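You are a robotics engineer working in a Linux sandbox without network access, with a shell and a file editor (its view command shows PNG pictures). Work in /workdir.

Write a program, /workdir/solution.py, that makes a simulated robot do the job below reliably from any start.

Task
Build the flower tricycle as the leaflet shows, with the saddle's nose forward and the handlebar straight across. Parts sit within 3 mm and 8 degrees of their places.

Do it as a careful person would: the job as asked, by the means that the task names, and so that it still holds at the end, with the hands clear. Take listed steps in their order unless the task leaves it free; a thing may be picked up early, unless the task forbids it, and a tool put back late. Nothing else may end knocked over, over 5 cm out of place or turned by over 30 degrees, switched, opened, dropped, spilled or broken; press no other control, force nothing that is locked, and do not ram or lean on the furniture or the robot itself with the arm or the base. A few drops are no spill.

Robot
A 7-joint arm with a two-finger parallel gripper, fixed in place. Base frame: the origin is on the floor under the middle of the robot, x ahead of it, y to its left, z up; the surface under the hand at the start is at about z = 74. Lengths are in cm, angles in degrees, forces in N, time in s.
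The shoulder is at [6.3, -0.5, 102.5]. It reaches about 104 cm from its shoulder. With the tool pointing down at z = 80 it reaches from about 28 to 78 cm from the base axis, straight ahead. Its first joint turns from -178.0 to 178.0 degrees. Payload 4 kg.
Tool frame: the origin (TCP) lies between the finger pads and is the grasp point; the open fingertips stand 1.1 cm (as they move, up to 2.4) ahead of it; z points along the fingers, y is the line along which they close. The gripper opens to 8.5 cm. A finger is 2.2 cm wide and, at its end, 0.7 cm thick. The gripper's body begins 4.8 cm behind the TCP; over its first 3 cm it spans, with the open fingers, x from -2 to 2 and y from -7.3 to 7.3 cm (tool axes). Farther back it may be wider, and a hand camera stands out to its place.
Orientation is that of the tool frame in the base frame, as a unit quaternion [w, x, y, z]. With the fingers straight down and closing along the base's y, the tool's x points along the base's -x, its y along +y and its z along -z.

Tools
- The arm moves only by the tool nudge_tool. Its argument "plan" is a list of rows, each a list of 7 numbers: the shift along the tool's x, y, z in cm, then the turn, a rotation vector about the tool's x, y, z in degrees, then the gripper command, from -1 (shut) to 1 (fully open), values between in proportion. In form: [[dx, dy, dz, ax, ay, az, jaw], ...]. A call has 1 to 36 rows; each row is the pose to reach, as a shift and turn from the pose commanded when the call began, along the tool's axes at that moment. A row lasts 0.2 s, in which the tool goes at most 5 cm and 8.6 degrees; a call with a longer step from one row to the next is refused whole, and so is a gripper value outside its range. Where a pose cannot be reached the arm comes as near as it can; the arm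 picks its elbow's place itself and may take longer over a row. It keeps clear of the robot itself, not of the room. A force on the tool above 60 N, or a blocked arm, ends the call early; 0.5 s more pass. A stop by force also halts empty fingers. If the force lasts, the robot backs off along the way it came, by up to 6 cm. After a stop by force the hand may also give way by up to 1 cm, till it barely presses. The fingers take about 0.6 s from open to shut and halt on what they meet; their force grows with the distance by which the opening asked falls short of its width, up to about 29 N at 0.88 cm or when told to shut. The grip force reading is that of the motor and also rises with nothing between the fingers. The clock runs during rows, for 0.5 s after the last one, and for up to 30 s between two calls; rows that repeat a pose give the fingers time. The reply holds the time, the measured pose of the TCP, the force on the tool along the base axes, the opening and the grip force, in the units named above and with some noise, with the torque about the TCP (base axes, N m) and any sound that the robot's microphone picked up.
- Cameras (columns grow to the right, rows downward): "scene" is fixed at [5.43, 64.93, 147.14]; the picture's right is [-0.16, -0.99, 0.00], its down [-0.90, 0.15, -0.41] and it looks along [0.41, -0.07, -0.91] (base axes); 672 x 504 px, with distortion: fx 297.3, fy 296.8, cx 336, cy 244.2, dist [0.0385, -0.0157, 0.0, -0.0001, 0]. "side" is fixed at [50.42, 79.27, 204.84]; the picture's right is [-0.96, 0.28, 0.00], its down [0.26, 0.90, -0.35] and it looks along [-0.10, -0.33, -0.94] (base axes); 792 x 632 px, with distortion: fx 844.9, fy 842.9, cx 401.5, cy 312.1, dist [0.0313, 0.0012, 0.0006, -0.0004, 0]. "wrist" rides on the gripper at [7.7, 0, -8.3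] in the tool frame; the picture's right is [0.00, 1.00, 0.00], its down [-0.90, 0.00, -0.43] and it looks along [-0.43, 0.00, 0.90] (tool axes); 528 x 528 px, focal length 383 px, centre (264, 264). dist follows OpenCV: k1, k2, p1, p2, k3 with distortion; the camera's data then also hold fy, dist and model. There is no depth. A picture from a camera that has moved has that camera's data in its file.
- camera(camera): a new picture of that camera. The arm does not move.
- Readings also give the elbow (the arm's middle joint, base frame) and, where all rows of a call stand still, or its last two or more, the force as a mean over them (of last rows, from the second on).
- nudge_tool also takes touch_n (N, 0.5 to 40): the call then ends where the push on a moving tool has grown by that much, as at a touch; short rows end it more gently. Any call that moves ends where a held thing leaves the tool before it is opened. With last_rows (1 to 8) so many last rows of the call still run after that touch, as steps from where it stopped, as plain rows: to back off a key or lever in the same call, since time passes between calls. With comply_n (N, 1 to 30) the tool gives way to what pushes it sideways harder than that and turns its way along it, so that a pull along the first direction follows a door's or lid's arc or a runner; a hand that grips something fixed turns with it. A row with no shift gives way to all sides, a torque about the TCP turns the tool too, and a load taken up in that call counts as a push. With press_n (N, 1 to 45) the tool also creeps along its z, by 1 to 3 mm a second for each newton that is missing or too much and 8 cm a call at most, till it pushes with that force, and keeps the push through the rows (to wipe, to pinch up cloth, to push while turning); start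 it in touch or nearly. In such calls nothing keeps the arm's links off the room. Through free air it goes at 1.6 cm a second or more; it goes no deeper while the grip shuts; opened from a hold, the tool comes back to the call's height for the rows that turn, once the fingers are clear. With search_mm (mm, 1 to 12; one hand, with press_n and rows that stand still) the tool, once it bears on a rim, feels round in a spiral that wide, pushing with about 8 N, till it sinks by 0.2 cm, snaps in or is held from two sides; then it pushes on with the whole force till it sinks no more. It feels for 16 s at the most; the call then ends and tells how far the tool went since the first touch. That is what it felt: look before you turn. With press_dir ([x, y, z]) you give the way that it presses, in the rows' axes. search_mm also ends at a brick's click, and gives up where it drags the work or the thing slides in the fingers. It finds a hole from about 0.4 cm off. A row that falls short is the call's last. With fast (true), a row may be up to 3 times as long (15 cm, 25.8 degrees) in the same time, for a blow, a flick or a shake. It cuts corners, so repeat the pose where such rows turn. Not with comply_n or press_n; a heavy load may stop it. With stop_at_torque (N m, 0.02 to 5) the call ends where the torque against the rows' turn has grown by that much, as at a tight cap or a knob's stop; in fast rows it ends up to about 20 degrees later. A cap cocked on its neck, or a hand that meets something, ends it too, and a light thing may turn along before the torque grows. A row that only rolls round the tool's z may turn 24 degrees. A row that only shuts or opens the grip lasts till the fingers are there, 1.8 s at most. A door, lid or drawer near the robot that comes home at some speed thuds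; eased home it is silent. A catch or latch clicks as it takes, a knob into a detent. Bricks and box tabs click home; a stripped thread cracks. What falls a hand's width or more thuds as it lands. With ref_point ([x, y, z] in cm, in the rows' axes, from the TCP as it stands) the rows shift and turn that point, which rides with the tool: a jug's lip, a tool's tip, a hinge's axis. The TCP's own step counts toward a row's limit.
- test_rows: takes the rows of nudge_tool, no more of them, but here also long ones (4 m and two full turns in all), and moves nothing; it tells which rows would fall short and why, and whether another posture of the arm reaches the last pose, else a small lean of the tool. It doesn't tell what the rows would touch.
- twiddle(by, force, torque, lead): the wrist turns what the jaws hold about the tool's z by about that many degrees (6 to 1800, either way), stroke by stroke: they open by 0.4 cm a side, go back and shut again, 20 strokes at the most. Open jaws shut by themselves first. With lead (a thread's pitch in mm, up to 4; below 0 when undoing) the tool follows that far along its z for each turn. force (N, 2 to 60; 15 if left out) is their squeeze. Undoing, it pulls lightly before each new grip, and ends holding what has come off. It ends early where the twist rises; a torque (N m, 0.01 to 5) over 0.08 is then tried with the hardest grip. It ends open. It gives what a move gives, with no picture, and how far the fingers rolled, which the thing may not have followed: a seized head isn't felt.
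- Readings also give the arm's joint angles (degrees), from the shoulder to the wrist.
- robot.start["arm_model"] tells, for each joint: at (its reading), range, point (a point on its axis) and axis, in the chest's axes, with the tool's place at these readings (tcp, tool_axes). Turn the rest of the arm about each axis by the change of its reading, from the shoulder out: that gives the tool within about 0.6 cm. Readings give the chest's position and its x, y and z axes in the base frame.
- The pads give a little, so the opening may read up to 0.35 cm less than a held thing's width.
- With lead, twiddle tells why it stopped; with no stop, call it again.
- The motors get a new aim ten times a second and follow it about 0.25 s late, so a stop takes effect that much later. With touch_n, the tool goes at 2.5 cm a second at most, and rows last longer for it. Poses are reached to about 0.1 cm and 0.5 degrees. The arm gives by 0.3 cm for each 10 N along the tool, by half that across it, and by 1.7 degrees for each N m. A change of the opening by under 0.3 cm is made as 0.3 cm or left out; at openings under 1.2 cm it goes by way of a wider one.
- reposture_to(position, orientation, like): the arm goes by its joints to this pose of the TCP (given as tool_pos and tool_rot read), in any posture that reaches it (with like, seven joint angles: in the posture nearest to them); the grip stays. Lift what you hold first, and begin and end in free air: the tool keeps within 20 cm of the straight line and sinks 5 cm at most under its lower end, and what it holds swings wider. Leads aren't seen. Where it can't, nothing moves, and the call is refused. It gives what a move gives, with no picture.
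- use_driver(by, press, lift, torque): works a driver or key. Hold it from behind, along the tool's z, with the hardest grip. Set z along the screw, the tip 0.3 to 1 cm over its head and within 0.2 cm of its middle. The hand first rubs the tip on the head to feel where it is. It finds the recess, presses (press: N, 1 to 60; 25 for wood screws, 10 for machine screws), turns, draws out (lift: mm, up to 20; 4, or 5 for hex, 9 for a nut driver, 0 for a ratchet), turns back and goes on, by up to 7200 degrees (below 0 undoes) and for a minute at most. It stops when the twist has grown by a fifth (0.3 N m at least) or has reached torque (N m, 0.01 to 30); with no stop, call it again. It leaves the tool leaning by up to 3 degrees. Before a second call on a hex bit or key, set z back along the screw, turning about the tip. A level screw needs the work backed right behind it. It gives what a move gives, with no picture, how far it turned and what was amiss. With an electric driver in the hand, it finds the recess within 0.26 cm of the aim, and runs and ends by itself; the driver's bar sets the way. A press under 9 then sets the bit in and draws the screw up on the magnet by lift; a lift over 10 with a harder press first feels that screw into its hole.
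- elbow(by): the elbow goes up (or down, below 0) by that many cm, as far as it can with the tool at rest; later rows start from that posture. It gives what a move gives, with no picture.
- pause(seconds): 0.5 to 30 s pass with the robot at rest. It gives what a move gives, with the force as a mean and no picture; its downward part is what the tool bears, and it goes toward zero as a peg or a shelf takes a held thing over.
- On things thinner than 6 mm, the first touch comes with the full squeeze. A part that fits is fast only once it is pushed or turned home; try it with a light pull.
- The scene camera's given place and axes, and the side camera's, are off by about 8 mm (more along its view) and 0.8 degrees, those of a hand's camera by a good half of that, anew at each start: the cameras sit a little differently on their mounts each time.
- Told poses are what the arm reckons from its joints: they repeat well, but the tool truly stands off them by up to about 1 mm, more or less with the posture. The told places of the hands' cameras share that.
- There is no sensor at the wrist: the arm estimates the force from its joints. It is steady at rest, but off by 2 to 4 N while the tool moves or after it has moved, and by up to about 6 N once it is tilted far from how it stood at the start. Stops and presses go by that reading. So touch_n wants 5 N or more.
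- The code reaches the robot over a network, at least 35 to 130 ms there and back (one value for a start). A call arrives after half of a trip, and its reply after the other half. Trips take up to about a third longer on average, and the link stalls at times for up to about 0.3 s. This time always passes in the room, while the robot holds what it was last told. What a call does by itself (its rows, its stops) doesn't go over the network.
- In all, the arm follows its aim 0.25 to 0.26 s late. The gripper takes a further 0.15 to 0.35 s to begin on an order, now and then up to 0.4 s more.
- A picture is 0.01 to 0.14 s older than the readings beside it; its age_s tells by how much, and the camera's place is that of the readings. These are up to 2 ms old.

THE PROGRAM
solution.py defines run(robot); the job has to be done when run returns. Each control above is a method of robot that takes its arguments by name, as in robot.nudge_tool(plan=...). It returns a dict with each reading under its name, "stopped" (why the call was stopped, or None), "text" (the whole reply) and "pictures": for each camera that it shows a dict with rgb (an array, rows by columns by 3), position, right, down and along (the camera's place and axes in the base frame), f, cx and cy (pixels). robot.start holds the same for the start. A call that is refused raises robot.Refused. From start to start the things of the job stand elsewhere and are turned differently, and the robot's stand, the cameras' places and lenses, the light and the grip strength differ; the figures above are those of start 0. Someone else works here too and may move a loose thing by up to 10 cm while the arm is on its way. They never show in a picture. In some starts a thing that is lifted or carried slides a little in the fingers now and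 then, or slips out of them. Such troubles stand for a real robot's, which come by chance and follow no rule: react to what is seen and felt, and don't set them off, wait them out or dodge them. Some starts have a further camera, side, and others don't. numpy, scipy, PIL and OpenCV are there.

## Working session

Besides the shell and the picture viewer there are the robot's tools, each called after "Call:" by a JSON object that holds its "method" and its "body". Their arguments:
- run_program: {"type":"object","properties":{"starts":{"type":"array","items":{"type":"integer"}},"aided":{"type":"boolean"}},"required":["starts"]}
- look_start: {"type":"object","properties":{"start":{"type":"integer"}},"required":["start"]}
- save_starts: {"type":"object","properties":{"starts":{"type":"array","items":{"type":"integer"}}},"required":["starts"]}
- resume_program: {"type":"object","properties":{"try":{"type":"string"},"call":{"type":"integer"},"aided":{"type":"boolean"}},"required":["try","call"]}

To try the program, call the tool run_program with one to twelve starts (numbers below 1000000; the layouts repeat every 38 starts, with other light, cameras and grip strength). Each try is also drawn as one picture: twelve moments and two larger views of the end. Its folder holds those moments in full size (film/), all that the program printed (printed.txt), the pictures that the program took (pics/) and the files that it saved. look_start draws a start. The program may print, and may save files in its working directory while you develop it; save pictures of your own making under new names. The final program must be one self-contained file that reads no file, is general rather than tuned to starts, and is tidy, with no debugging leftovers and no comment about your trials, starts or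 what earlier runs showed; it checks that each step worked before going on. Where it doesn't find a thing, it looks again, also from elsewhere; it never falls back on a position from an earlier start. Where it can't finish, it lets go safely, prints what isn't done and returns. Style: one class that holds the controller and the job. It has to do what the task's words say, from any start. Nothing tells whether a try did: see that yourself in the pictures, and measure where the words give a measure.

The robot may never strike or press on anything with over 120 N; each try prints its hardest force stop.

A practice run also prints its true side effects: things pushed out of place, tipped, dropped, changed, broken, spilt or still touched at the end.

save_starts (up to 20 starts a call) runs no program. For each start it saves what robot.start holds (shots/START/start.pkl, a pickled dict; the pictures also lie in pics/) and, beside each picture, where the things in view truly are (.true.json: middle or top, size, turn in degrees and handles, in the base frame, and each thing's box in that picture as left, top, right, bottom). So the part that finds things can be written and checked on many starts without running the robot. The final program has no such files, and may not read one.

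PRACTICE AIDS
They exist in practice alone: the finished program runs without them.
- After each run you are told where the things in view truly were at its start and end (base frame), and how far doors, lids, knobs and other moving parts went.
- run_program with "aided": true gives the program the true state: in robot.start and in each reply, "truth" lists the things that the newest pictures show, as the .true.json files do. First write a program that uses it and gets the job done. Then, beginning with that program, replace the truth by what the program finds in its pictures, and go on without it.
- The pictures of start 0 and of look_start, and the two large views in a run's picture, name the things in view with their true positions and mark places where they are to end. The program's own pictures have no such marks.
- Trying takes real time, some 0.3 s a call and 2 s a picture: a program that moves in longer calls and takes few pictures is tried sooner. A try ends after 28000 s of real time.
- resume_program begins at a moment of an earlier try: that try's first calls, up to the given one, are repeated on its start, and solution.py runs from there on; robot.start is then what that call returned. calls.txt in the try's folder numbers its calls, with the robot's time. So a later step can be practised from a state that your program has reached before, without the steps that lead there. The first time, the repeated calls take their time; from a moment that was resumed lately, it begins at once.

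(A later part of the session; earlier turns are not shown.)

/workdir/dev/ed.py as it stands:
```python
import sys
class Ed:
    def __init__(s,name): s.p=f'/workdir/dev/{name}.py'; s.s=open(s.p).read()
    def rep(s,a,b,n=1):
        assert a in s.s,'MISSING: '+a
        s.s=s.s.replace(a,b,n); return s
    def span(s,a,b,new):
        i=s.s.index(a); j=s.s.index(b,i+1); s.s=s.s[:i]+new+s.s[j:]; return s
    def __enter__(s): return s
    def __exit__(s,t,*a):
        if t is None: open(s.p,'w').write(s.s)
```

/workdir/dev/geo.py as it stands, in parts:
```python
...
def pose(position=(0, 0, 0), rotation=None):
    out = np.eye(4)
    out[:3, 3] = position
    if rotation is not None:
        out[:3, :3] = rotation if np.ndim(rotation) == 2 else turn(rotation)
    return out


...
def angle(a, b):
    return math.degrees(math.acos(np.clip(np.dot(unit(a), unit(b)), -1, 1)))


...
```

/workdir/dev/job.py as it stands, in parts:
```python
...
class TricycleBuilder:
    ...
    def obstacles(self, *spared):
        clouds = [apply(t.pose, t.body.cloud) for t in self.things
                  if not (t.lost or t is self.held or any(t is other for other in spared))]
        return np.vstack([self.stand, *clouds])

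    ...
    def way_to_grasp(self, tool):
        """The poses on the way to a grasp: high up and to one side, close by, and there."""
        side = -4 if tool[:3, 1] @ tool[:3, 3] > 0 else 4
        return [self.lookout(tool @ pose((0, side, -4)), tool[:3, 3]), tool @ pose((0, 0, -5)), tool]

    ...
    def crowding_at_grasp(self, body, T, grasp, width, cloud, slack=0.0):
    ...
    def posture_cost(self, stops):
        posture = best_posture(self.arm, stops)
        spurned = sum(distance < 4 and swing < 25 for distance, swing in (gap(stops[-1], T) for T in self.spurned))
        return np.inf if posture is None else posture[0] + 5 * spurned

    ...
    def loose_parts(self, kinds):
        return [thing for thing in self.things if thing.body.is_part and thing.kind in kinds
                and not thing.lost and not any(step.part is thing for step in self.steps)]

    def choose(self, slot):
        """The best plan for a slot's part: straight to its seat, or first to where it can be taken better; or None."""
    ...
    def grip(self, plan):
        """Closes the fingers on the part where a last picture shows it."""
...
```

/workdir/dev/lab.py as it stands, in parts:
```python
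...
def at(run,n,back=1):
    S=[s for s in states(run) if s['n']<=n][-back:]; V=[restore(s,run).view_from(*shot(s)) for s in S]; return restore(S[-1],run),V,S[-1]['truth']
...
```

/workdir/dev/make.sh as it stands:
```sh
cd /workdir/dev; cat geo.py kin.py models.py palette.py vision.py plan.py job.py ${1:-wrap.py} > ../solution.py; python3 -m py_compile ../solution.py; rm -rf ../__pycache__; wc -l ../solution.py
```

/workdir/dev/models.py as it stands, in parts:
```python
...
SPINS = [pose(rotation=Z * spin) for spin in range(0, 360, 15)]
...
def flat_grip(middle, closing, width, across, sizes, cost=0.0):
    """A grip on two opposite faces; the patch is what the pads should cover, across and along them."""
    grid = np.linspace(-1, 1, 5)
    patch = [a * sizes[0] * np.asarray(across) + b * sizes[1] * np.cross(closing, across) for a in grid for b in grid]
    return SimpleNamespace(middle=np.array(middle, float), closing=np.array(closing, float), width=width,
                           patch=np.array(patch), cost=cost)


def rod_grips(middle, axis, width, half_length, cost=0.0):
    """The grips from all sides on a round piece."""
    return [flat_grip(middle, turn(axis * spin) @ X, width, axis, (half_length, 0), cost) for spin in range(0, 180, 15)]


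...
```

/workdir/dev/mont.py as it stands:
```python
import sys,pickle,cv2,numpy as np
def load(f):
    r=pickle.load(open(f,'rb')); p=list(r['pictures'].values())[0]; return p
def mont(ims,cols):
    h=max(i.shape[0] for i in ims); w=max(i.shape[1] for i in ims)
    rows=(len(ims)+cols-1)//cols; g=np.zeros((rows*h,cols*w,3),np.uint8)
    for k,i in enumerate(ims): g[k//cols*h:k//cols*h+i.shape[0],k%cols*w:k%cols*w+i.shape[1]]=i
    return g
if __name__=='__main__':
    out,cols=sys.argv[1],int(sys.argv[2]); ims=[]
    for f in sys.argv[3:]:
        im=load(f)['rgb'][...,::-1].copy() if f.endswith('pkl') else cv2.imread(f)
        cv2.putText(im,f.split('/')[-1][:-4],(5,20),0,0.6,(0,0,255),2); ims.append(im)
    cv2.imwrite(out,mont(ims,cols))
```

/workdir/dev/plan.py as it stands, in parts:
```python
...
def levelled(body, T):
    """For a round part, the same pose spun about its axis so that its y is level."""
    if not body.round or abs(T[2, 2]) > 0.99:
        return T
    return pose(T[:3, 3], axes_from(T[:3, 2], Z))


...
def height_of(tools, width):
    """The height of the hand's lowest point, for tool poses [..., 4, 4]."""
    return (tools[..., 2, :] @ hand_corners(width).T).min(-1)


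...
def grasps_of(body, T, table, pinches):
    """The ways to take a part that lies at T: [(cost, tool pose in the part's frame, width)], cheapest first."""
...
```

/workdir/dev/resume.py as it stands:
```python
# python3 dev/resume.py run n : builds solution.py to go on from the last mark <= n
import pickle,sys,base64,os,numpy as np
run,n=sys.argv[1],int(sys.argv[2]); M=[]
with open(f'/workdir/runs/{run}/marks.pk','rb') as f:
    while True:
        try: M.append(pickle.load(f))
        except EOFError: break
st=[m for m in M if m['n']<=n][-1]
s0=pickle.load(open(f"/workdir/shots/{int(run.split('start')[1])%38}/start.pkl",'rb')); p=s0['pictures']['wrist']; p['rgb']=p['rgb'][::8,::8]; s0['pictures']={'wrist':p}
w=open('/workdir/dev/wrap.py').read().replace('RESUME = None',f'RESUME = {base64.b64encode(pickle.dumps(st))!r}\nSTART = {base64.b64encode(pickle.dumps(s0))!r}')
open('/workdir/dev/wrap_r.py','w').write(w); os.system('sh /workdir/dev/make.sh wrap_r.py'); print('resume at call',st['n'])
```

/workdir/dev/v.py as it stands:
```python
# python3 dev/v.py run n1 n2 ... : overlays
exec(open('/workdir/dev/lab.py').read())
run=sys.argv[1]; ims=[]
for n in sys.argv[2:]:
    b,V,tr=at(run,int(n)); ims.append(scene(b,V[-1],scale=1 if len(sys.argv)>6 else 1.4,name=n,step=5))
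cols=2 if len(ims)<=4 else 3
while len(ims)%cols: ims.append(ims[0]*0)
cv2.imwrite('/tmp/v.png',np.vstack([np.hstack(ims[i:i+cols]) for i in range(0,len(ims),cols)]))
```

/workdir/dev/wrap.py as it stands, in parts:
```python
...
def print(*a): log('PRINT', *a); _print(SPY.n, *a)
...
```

View /tmp/v.png

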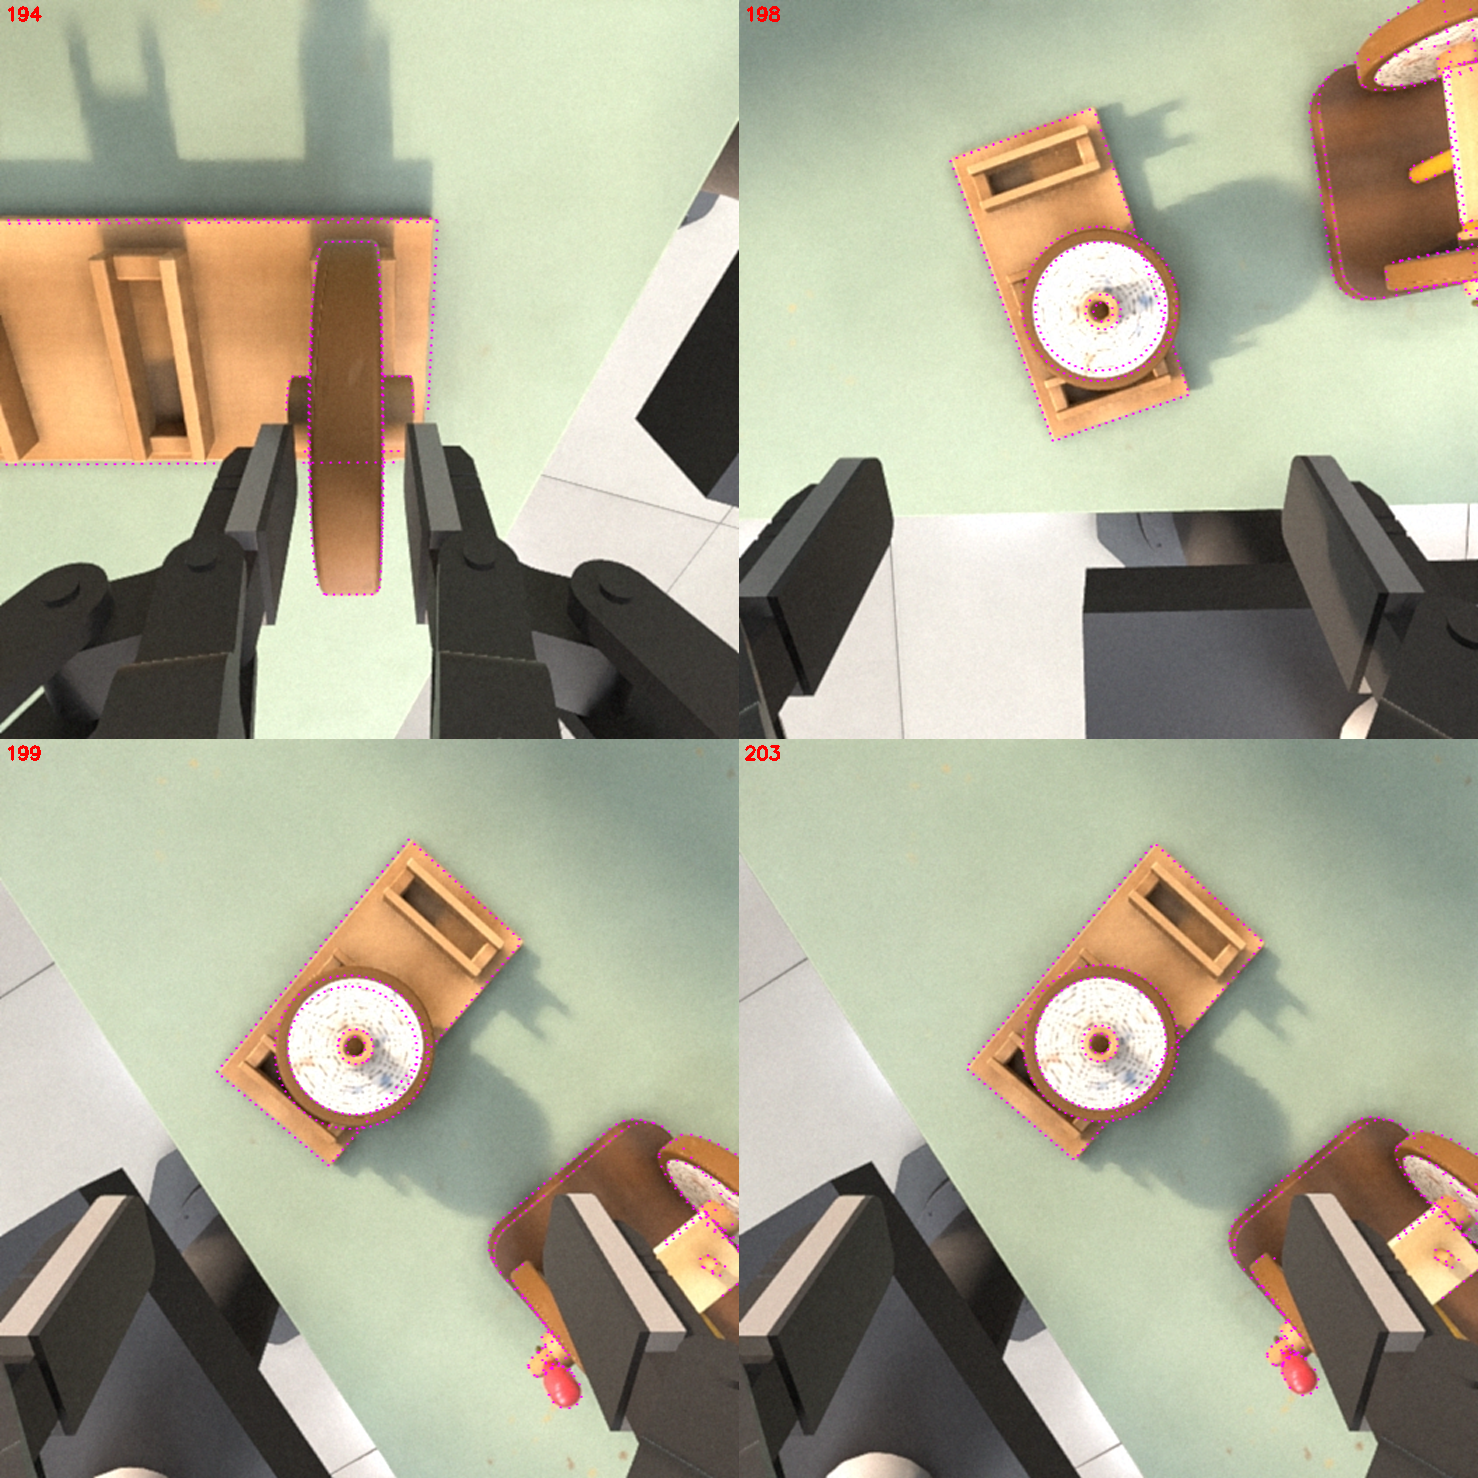

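```bash
cd /workdir; sh dev/L 019_start14 124 140; cat > dev/t16.py <<'E'
exec(open('/workdir/dev/lab.py').read())
b,V,tr=at('019_start13',203)
w=[t for t in b.loose_parts(['wheel'])][0]
T=levelled(w.body,w.pose); print(T)
G=grasps_of(w.body,T,b.table,True); print(len(G))
cloud=b.obstacles(w); ok=0
for c,g,wd in G:
    cr=b.crowding_at_grasp(w.body,T,g,wd,cloud)
    if cr<np.inf:
        ok+=1
        if ok<15: print(round(c,1),wd,g[:3,3],round(angle((T@g)[:3,2],-Z)),cr,b.posture_cost(b.way_to_grasp(T@g)))
print(ok)
E
OMP_NUM_THREADS=1 python3 dev/t16.py
```

```text
124 rep 0 [63.98,35.23,95.67] F[-1.1,0.8,1.1] w 8.47 0.0 [31 44 -1 59 1 62 -2]
125 locate pin 1 moved [0.08,-0.01,0.0,-0.01,-0.01,0.55] err [0.01,-0.04,0.02] tilt 90/90
126 nud 6 [61.81,38.5,81.54] F[-2.0,0.1,1.4] w 5.09 0.0 
127 locate pin 2 moved [-0.0,0.01,-0.0,-0.01,-0.01,-0.14] err [0.01,-0.03,0.01] tilt 90/90
128 nud 12 {'touch_n': 9} [62.92,39.16,76.68] F[-1.6,-0.5,3.2] w 5.09 0.1 
130 nud 3 [62.93,39.16,76.71] F[-1.4,-0.5,3.4] w 3.99 32.3 
131 nud 5 [62.95,39.17,79.73] F[-0.6,-0.5,1.7] w 3.99 31.7 
132 nud 5 [62.91,39.15,95.68] F[0.3,1.0,-0.6] w 3.99 31.3 
133 rep 0 [23.24,60.72,97.96] F[-1.9,1.0,0.6] w 3.0 0.0 [ 68 50 -13 42 5 89 96] heard: thud stopped: the held thing left the tool
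133 PRINT right linchpin: the pin left the fingers
134 nud 3 [23.63,60.62,97.88] F[0.3,0.0,0.2] w 8.51 0.0 
135 rep 0 [19.06,52.42,107.68] F[-1.1,0.3,-0.3] w 8.51 0.0 [ 54 16 -31 91 18 50 -21]
136 PLAN right linchpin to head tube cost 6.2 w 1.58 -8 83 cpu 1
137 rep 0 [17.35,57.6,95.59] F[0.5,0.4,0.7] w 8.51 0.0 [ 74 42 -1 61 -7 77 -84]
138 locate pin 1 moved [0.77,-0.1,-0.0,-0.0,-0.01,-1.29] err [-0.09,-0.03,0.02] tilt 90/90
139 nud 6 [19.01,61.37,81.7] F[-0.2,0.8,0.4] w 2.7 0.0 
140 locate pin 2 moved [0.28,-0.04,-0.01,-0.0,-0.01,1.09] err [-0.11,0.03,0.01] tilt 90/90
[[ 0.869 -0.494 -0.006 35.955]
 [ 0.494  0.869  0.026 19.903]
 [-0.007 -0.026  1.    76.86 ]
 [ 0.     0.     0.     1.   ]]
15940
0
```

```bash
cd /workdir/dev; python3 - <<'E'
from ed import Ed
with Ed('plan') as e:
    e.rep("""            offsets[:, 2] -= np.maximum(table + 0.22 - height_of(T @ tools, grip.width), 0) / (along @ down)
            tools[:, :3, 3] = grip.middle + offsets @ axes.T
""","""            for level, height in [(T, table), *grip.floors]:
                lacking = np.maximum(height + 0.22 - height_of(level @ tools, grip.width), 0)
                offsets[:, 2] -= lacking / max(-level[2, :3] @ along, 0.1)
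                tools[:, :3, 3] = grip.middle + offsets @ axes.T
""")
    e.rep("patch=ends - ends.mean(0), cost=7 + skew / 5))","patch=ends - ends.mean(0), cost=7 + skew / 5, floors=()))")
with Ed('models') as e:
    e.rep('''def flat_grip(middle, closing, width, across, sizes, cost=0.0):
    """A grip on two opposite faces; the patch is what the pads should cover, across and along them."""''','''def flat_grip(middle, closing, width, across, sizes, cost=0.0, floors=()):
    """A grip on two opposite faces; the patch is what the pads should cover, across and along them.

    Floors are faces of the part that the fingertips stay over: (the pose in which the face is on top, its height)."""''')
    e.rep("patch=np.array(patch), cost=cost)","patch=np.array(patch), cost=cost, floors=floors)")
    e.rep("def rod_grips(middle, axis, width, half_length, cost=0.0):","def rod_grips(middle, axis, width, half_length, cost=0.0, floors=()):")
    e.rep("(half_length, 0), cost) for spin","(half_length, 0), cost, floors) for spin")
    e.rep("""                  + [g for z in (-1.2, 1.2) for g in rod_grips(z * Z, Z, 2.0, 0.35, 4)],
                  [flip @ spin for flip in (np.eye(4), pose(rotation=X * 180)) for spin in spins]),""","""                  + [g for flip in flips for g in rod_grips(1.25 * flip[:3, 2], Z, 2.0, 0.3, 4, [(flip, 0.73)])],
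                  [flip @ spin for flip in flips for spin in spins]),""")
    e.rep("spins, halves = SPINS, SPINS[::12]","spins, halves, flips = SPINS, SPINS[::12], (np.eye(4), pose(rotation=X * 180))")
E
cd ..; cat >> dev/t16.py <<'E'
t=time.time(); p=b.choose(b.steps[4]); print(time.time()-t,p.cost,p.width,p.grasp[:3,3],angle((p.lying@p.grasp)[:3,2],-Z),angle((p.goal@p.grasp)[:3,2],-Z),p.goal)
E
OMP_NUM_THREADS=1 python3 dev/t16.py; tail -n +25 /tmp/t6.out
```

```text
[[ 0.869 -0.494 -0.006 35.955]
 [ 0.494  0.869  0.026 19.903]
 [-0.007 -0.026  1.    76.86 ]
 [ 0.     0.     0.     1.   ]]
1058
5.5 2.0 [-0.001  0.     3.383] 2 0.0 0.3919415231677762
5.5 2.0 [-0.001  0.     3.383] 2 0.0 0.1409380648216471
5.6 2.0 [ 0.012 -0.007  3.389] 1 0.0 0.13410322724232093
5.6 2.0 [ 0.012 -0.007  3.389] 1 0.0 0.13410322724232093
5.6 2.0 [-0.016  0.     3.39 ] 1 0.0 0.6733173880822142
5.6 2.0 [-0.016  0.     3.39 ] 1 0.0 0.1593886083508266
5.7 2.0 [ 0.02  -0.02   3.396] 1 0.0 0.1292639826280799
5.7 2.0 [ 0.02  -0.02   3.396] 1 0.0 0.1292639826280799
5.7 2.0 [-0.029 -0.008  3.397] 1 0.0 1.2958030184461546
5.7 2.0 [-0.029 -0.008  3.397] 1 0.0 0.1529633261247521
5.7 2.0 [ 0.269 -0.072  3.383] 2 0.0 0.39959301554644594
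5.7 2.0 [ 0.269 -0.072  3.383] 2 0.0 0.13934075850810065
5.7 2.0 [-0.272  0.073  3.383] 2 0.0 0.38464545313820586
5.7 2.0 [-0.272  0.073  3.383] 2 0.0 0.1425640842888057
1040
16.125139236450195 12.521076059971797 2.0 [ 0.667 -1.156  3.28 ] 52.508197259827526 36.43678336174766 [[ 0.832  0.481 -0.276 38.901]
 [ 0.239  0.138  0.961 40.283]
 [ 0.5   -0.866  0.    78.535]
 [ 0.     0.     0.     1.   ]]
24 72s wh:3 wh:3 pi:6(-8,82)P1 pi:w4.0:11A6(-8,83)P1 wh:2 ax:2 ho:1 ro:2 ro:2 sa:7(-15,75)P1 ha:0
25 57s wh:3 wh:3 pi:6(-8,82)P1 pi:6(-8,82)P1 wh:2 ax:2 ho:1 ro:2 ro:5(-38,-37) sa:7(-15,75)P1 ha:1
```

```bash
cd /workdir; python3 dev/resume.py 019_start13 192
```

```text
2021 ../solution.py
resume at call 192
```

Call:
{"method": "resume_program", "body": {"try": "019_start13", "call": 192, "aided": true}}

```text
start 13: the program ran to its end; ended at 715 s after 37 calls; force stops 0; side effects: none; picture: runs/020_start13/film.png
truly, at the start (base frame, cm): tricycle frame middle [45.1, -7.4, 80.5], turned -81.0 degrees; coiled paper wheel middle [31.9, 19.4, 79.1], turned -72.0 degrees; coiled paper wheel middle [38.1, 21.4, 79.1], turned -72.0 degrees; coiled paper wheel middle [44.2, 23.7, 79.1], turned -72.0 degrees; red linchpin middle [24.4, -12.7, 74.8], turned -169.0 degrees; orange paper rose middle [66.2, -40.0, 76.2], turned 137.0 degrees; red linchpin middle [26.0, -38.3, 74.8], turned 153.0 degrees; orange paper rose middle [31.7, -47.8, 76.2], turned -58.0 degrees; black saddle middle [28.1, -23.9, 76.1], turned 37.0 degrees; gold handlebar middle [56.1, -44.9, 77.5], turned -89.0 degrees; blue-headed axle middle [30.1, -30.0, 76.1], turned -99.0 degrees; woven flower holder middle [32.7, -38.7, 75.7], turned 180.0 degrees; leaflet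 middle [75.4, -13.8, 87.3], turned -87.0 degrees; axle rest middle [29.6, -29.9, 75.1], turned -99.0 degrees
truly, at the end (base frame, cm): tricycle frame middle [45.0, -7.4, 80.5], turned -80.0 degrees; coiled paper wheel middle [36.0, 19.9, 76.7], turned -86.0 degrees; coiled paper wheel middle [38.1, 0.4, 80.1], turned 100.0 degrees; coiled paper wheel middle [48.9, 2.2, 80.1], turned 100.0 degrees; red linchpin middle [36.0, -0.1, 80.9], turned -43.0 degrees; orange paper rose middle [66.2, -40.0, 76.2], turned 137.0 degrees; red linchpin middle [50.9, 2.7, 80.9], turned 72.0 degrees; orange paper rose middle [31.7, -47.8, 76.2], turned -58.0 degrees; black saddle middle [28.1, -23.9, 76.1], turned 37.0 degrees; gold handlebar middle [56.1, -44.9, 77.5], turned -89.0 degrees; blue-headed axle middle [30.1, -30.0, 76.1], turned -99.0 degrees; woven flower holder middle [32.7, -38.7, 75.7], turned 180.0 degrees; wheel stand middle [38.0, 21.5, 75.0], turned -72.0 degrees
197 front wheel: the wheel lies otherwise than planned for
199 front wheel: the wheel lies otherwise than planned for
201 front wheel: the wheel lies otherwise than planned for
205 front wheel: the wheel is not where it was
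211 front wheel: the wheel lies otherwise than planned for
215 front wheel: the wheel lies otherwise than planned for
219 front wheel: the wheel lies otherwise than planned for
221 front wheel: the wheel lies otherwise than planned for
223 front wheel: the wheel lies otherwise than planned for
225 front wheel: the wheel lies otherwise than planned for
227 front wheel: the wheel lies otherwise than planned for
229 front wheel: the wheel lies otherwise than planned for
229 Not done: front wheel, front axle, flower holder, left rose, right rose, saddle, handlebar
```

```bash
cd /workdir; sh dev/L 020_start13 0 230 | grep -v -E " (nud|rep) " | head -40; rm -f /tmp/v.png; python3 dev/v.py 020_start13 197 199 205 221
```

```text
195 PLAN front wheel to table cost 12.0 w 2.0 -30 45 cpu 14
197 locate wheel 1 moved [-0.68,-0.0,-0.0,-13.46,26.05,-2.99] err [-0.4,-0.0,-0.86] tilt 15/0
197 PRINT front wheel: the wheel lies otherwise than planned for
197 PLAN front wheel to table cost 13.5 w 2.0 -11 70 cpu 15
199 locate wheel 1 moved [0.67,0.07,-0.0,17.01,-24.58,0.93] err [0.26,0.07,-0.86] tilt 15/0
199 PRINT front wheel: the wheel lies otherwise than planned for
199 PLAN front wheel to table cost 12.0 w 2.0 -30 45 cpu 14
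201 locate wheel 1 moved [-0.45,-0.3,0.0,-20.13,21.05,-3.43] err [-0.18,-0.23,-0.86] tilt 15/0
201 PRINT front wheel: the wheel lies otherwise than planned for
201 PLAN front wheel to table cost 13.2 w 2.0 -24 56 cpu 15
203 locate wheel 1 moved [0.38,0.84,-0.2,12.49,-8.44,-0.01] err [0.19,0.62,-1.06] tilt 0/0
205 PRINT front wheel: the wheel is not where it was
209 PLAN front wheel to table cost 12.0 w 2.0 -30 45 cpu 14
211 locate wheel 1 moved [-0.36,-0.31,-0.01,-23.28,15.25,-4.93] err [-0.2,-0.27,-0.86] tilt 15/0
211 PRINT front wheel: the wheel lies otherwise than planned for
211 PLAN front wheel to table cost 12.7 w 2.0 -15 62 cpu 14
213 locate wheel 1 moved [0.4,0.85,-0.19,14.68,-3.66,0.02] err [0.2,0.58,-1.05] tilt 0/0
215 locate wheel 2 moved [-0.06,-0.3,0.19,5.85,-13.51,0.88] err [0.14,0.28,-0.86] tilt 15/0
215 PRINT front wheel: the wheel lies otherwise than planned for
215 PLAN front wheel to table cost 12.0 w 2.0 -30 45 cpu 13
219 locate wheel 1 moved [-0.49,-0.16,0.0,-3.11,27.89,4.66] err [-0.35,0.12,-0.85] tilt 15/0
219 PRINT front wheel: the wheel lies otherwise than planned for
219 PLAN front wheel to table cost 12.7 w 2.0 -15 62 cpu 13
221 locate wheel 1 moved [0.59,-0.22,-0.0,-8.73,-28.45,1.65] err [0.24,-0.09,-0.86] tilt 15/0
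221 PRINT front wheel: the wheel lies otherwise than planned for
221 PLAN front wheel to table cost 12.0 w 2.0 38 -38 cpu 15
223 locate wheel 1 moved [-0.48,0.24,0.0,16.42,24.0,3.32] err [-0.24,0.15,-0.86] tilt 15/0
223 PRINT front wheel: the wheel lies otherwise than planned for
223 PLAN front wheel to table cost 12.0 w 2.0 38 -38 cpu 14
225 locate wheel 1 moved [0.5,0.0,-0.0,-4.85,-23.32,-6.22] err [0.26,0.15,-0.86] tilt 15/0
225 PRINT front wheel: the wheel lies otherwise than planned for
225 PLAN front wheel to table cost 12.0 w 2.0 -30 45 cpu 13
227 locate wheel 1 moved [-0.61,-0.04,0.0,-2.13,27.94,4.73] err [-0.35,0.11,-0.86] tilt 15/0
227 PRINT front wheel: the wheel lies otherwise than planned for
227 PLAN front wheel to table cost 12.7 w 2.0 -15 62 cpu 14
229 locate wheel 1 moved [0.58,-0.28,-0.0,-8.99,-28.47,1.08] err [0.23,-0.17,-0.86] tilt 15/0
229 PRINT front wheel: the wheel lies otherwise than planned for
229 PRINT Not done: front wheel, front axle, flower holder, left rose, right rose, saddle, handlebar
229 END cpu 209
```

View /tmp/v.png

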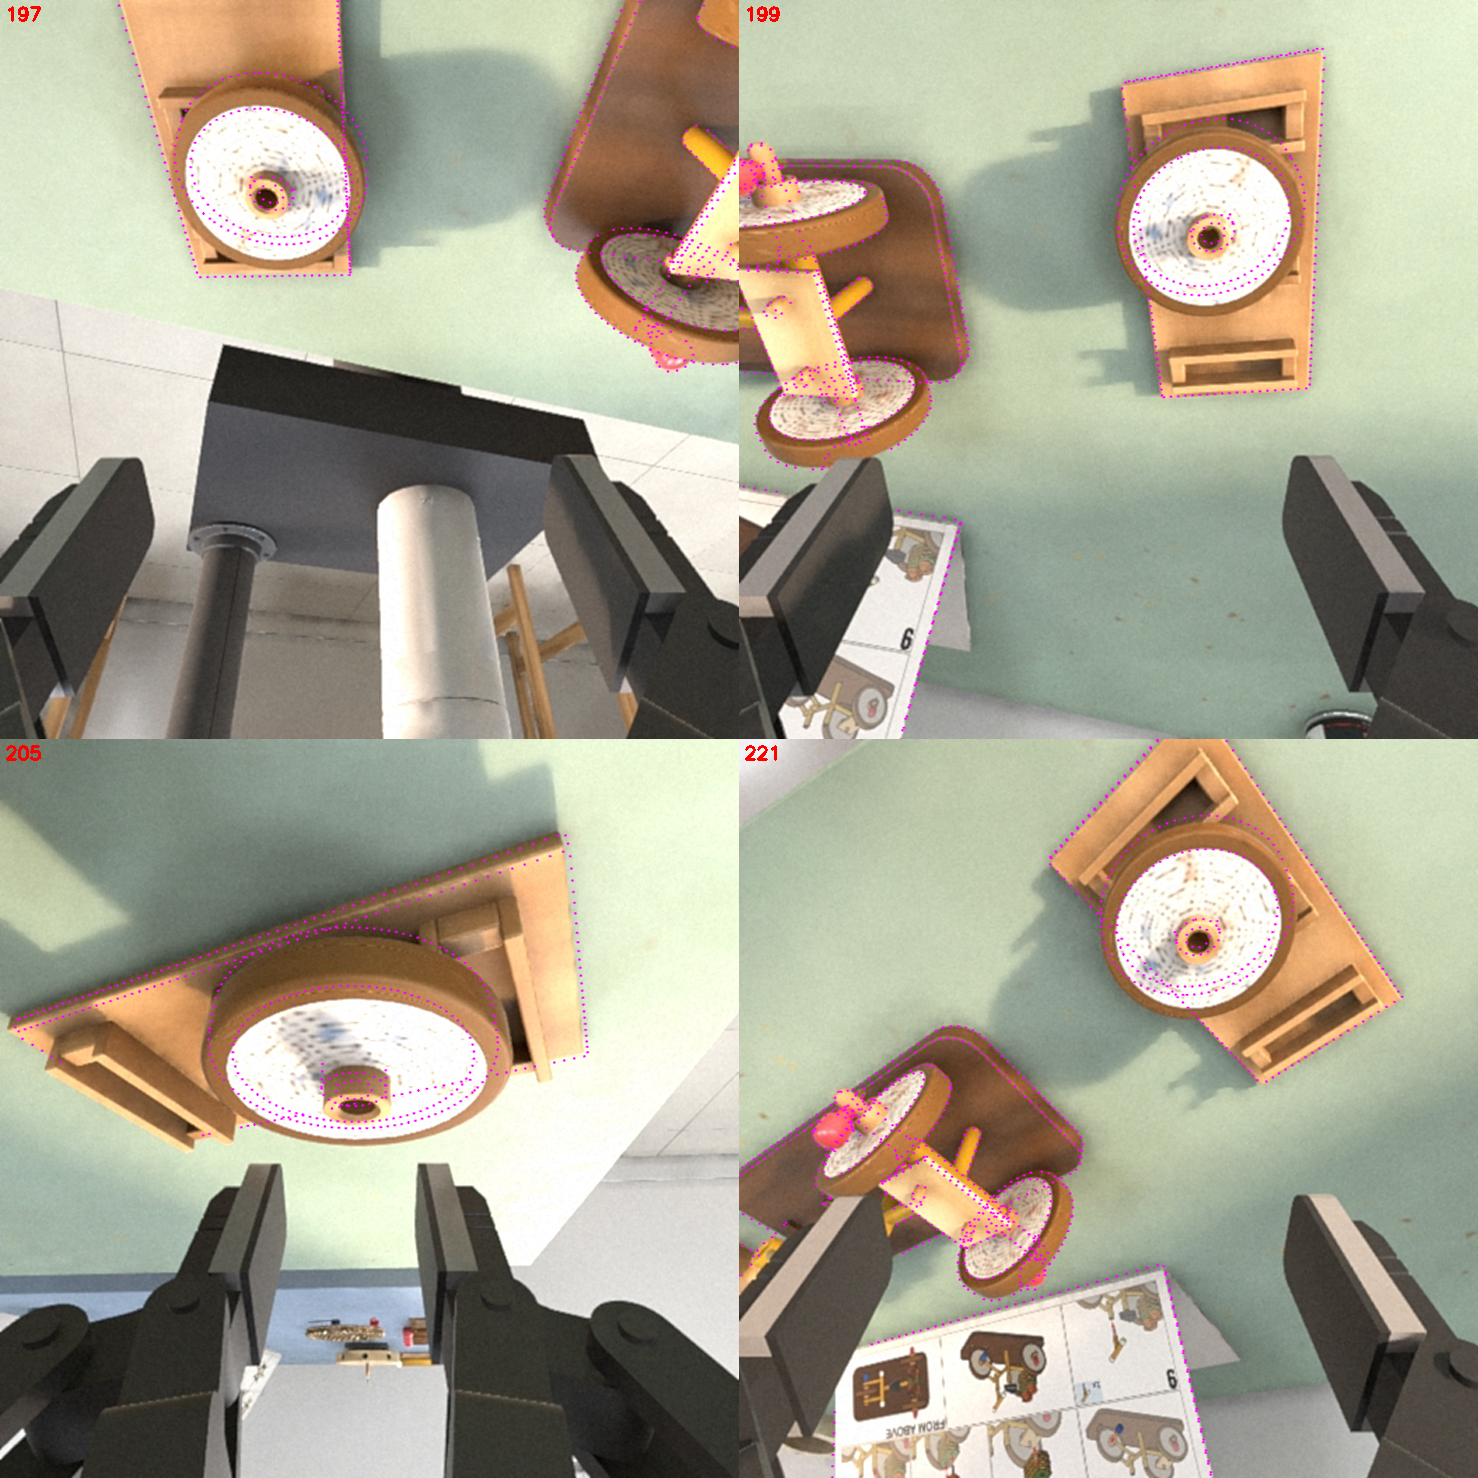

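```bash
cd /workdir; tail -n +27 /tmp/t6.out; for r in 011_start18 013_start18 016_start11 017_start33 019_start13 019_start14; do echo $r; grep -B6 "left the tool" runs/$r/log.txt | grep -v -E "PICTURE|locate" | sed 's/ e\[[^]]*\]//; s/  */ /g' | cut -c1-100 | tail -4; done; grep -n "inspect\|look_at" dev/job.py | wc -l
```

```text
26 68s wh:3 wh:3(-8,37) pi:7(-8,82)P1 pi:w4.0:10A6(-8,83)P1 wh:2 ax:2 ho:1 ro:2 ro:2 sa:w1.1:10A6(53,-38) ha:0
27 64s wh:3(-8,38) wh:3(-8,38) pi:7(52,-38)P2 pi:7(-8,82)P1 wh:2 ax:2 ho:1 ro:2 ro:2 sa:8(-30,60)P1 ha:0
28 60s wh:3 wh:3 pi:8(-8,82)P1 pi:10(0,90)P1 wh:2 ax:3 ho:1 ro:2 ro:4(20,-48) sa:w3.0:11(38,38)A7(-15,75)P1 ha:0
29 101s wh:3(8,-38) wh:4 pi:6(-8,82)P1 pi:w1.6:10A6(-8,83)P1 wh:2 ax:2 ho:1 ro:2 ro:w3.5:18(-30,65)A6(54,-32) sa:7(-15,75)P1 ha:1
30 46s wh:3 wh:3 pi:7(-8,83)P1 pi:9(0,90)P1 wh:2 ax:2 ho:1 ro:2 ro:2(30,-34) sa:8(-15,75)P2 ha:0
31 105s PULL4.4/2.0 wh:5 wh:3 pi:6(-8,82)P1 pi:w4.0:10A6(-8,83)P1 wh:2 ax:2 ho:1 ro:2 ro:3 sa:8(-15,75)P1 ha:1
32 59s wh:3(-8,38) wh:3 pi:6(-8,82)P1 pi:w1.6:8A6(-8,83)P1 wh:2 ax:2 ho:1 ro:2 ro:3(-30,-30) sa:7(-15,75)P1 ha:0
33 95s wh:3(-8,38) wh:4 pi:6(-8,82)P1 pi:w4.0:15A6(-8,83)P1 wh:2 ax:3 ho:1 ro:2 ro:w3.5:11(60,-35)A8(45,-40) sa:7(-23,68)P1 ha:0
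34 93s wh:4 wh:3 pi:6(-8,82)P1 pi:w1.6:7A6(-8,83)P1 wh:2 ax:2 ho:1 ro:2 ro:2 sa:w4.3:9A8(-15,75)P1 ha:1
35 42s wh:3 wh:3 pi:6(-8,82)P1 pi:6(-8,82)P1 wh:2 ax:2 ho:1 ro:2 ro:2 sa:8(-8,82)P1 ha:0
36 50s wh:3(-8,37) wh:3 pi:7(-8,83)P1 pi:NONE wh:2 ax:3 ho:1 ro:2 ro:4(-30,-30) sa:9(-8,82)P1 ha:0
37 51s wh:3(-8,37) wh:3 pi:7(-8,82)P1 pi:w4.0:10A6(-8,83)P1 wh:2 ax:2 ho:2 ro:2 ro:2 sa:10(-15,75)P1 ha:0
011_start18
73 180 nudge 3 [45.94 38.81 84.1 ] F [1.0, -1.4, -1.8] w 1.4 28.8 [44 44 -1 80 2 56 14] 
74 182 nudge 5 [45.9 38.74 87.1 ] F [0.0, -1.0, -1.9] w 1.4 28.9 [44 42 -1 78 2 60 14] 
75 184 nudge 5 [ 45.89 38.74 102.55] F [1.3, 0.7, -2.8] w 1.4 28.6 [43 35 -2 61 2 84 14] 
76 190 repos 0 [ 46.02 0.61 103.07] F [1.5, -1.2, -2.5] w 0.5 0.1 [ 2 14 2 94 0 72 -109] the held th
013_start18
303 612 nud 3 [53.57,-33.68,79.18] F[1.8,0.7,-0.9] w 3.35 25.8 
304 614 nud 5 [53.56,-33.66,82.17] F[1.5,0.0,-1.7] w 3.35 25.1 
305 615 nud 5 [53.57,-33.65,98.19] F[0.5,0.2,-1.2] w 3.35 25.4 
306 620 rep 0 [50.41,-12.88,100.65] F[2.5,-0.3,-1.8] w 2.48 0.0 [-16 23 1 84 -1 73 44] heard: thud s
016_start11
277 540 nud 5 [66.69,-22.26,84.13] F[-1.5,0.0,-1.6] w 4.52 0.2 
279 543 nud 11 {'touch_n': 9} [66.73,-22.24,79.13] F[0.5,0.3,-0.7] w 4.52 0.1 
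281 545 nud 3 [66.74,-22.23,79.18] F[-0.6,0.1,1.5] w 3.26 26.7 
282 547 nud 5 [66.69,-22.24,82.12] F[-0.1,0.4,-1.0] w 2.31 0.1 stopped in row 5: the held thing left
017_start33
317 734 nud 3 [-7.03,66.31,76.9] F[-0.6,0.0,0.8] w 3.08 26.4 
318 735 nud 5 [-6.99,66.31,79.87] F[-0.4,-0.1,-0.2] w 3.08 26.6 
319 737 nud 5 [-7.02,66.23,95.83] F[0.0,1.2,-0.6] w 3.08 25.9 
320 741 rep 0 [3.64,54.73,96.38] F[-0.4,0.6,0.6] w 2.39 0.2 [ 92 28 5 86 -10 54 33] heard: thud stop
019_start13
188 406 nud 12 {'touch_n': 9} [31.87,19.41,83.44] F[0.5,-0.3,1.9] w 2.51 0.1 
190 407 nud 3 [31.87,19.41,83.44] F[0.9,-0.6,1.2] w 1.41 24.0 
191 409 nud 5 [31.85,19.41,86.49] F[1.2,0.9,-1.1] w 1.41 24.3 
192 410 nud 5 [31.74,19.34,101.78] F[1.2,0.6,0.6] w 0.49 0.0 heard: thud stopped in row 5: the held 
019_start14
130 311 nud 3 [62.93,39.16,76.71] F[-1.4,-0.5,3.4] w 3.99 32.3 
131 312 nud 5 [62.95,39.17,79.73] F[-0.6,-0.5,1.7] w 3.99 31.7 
132 314 nud 5 [62.91,39.15,95.68] F[0.3,1.0,-0.6] w 3.99 31.3 
133 320 rep 0 [23.24,60.72,97.96] F[-1.9,1.0,0.6] w 3.0 0.0 [ 68 50 -13 42 5 89 96] heard: thud stop
10
```

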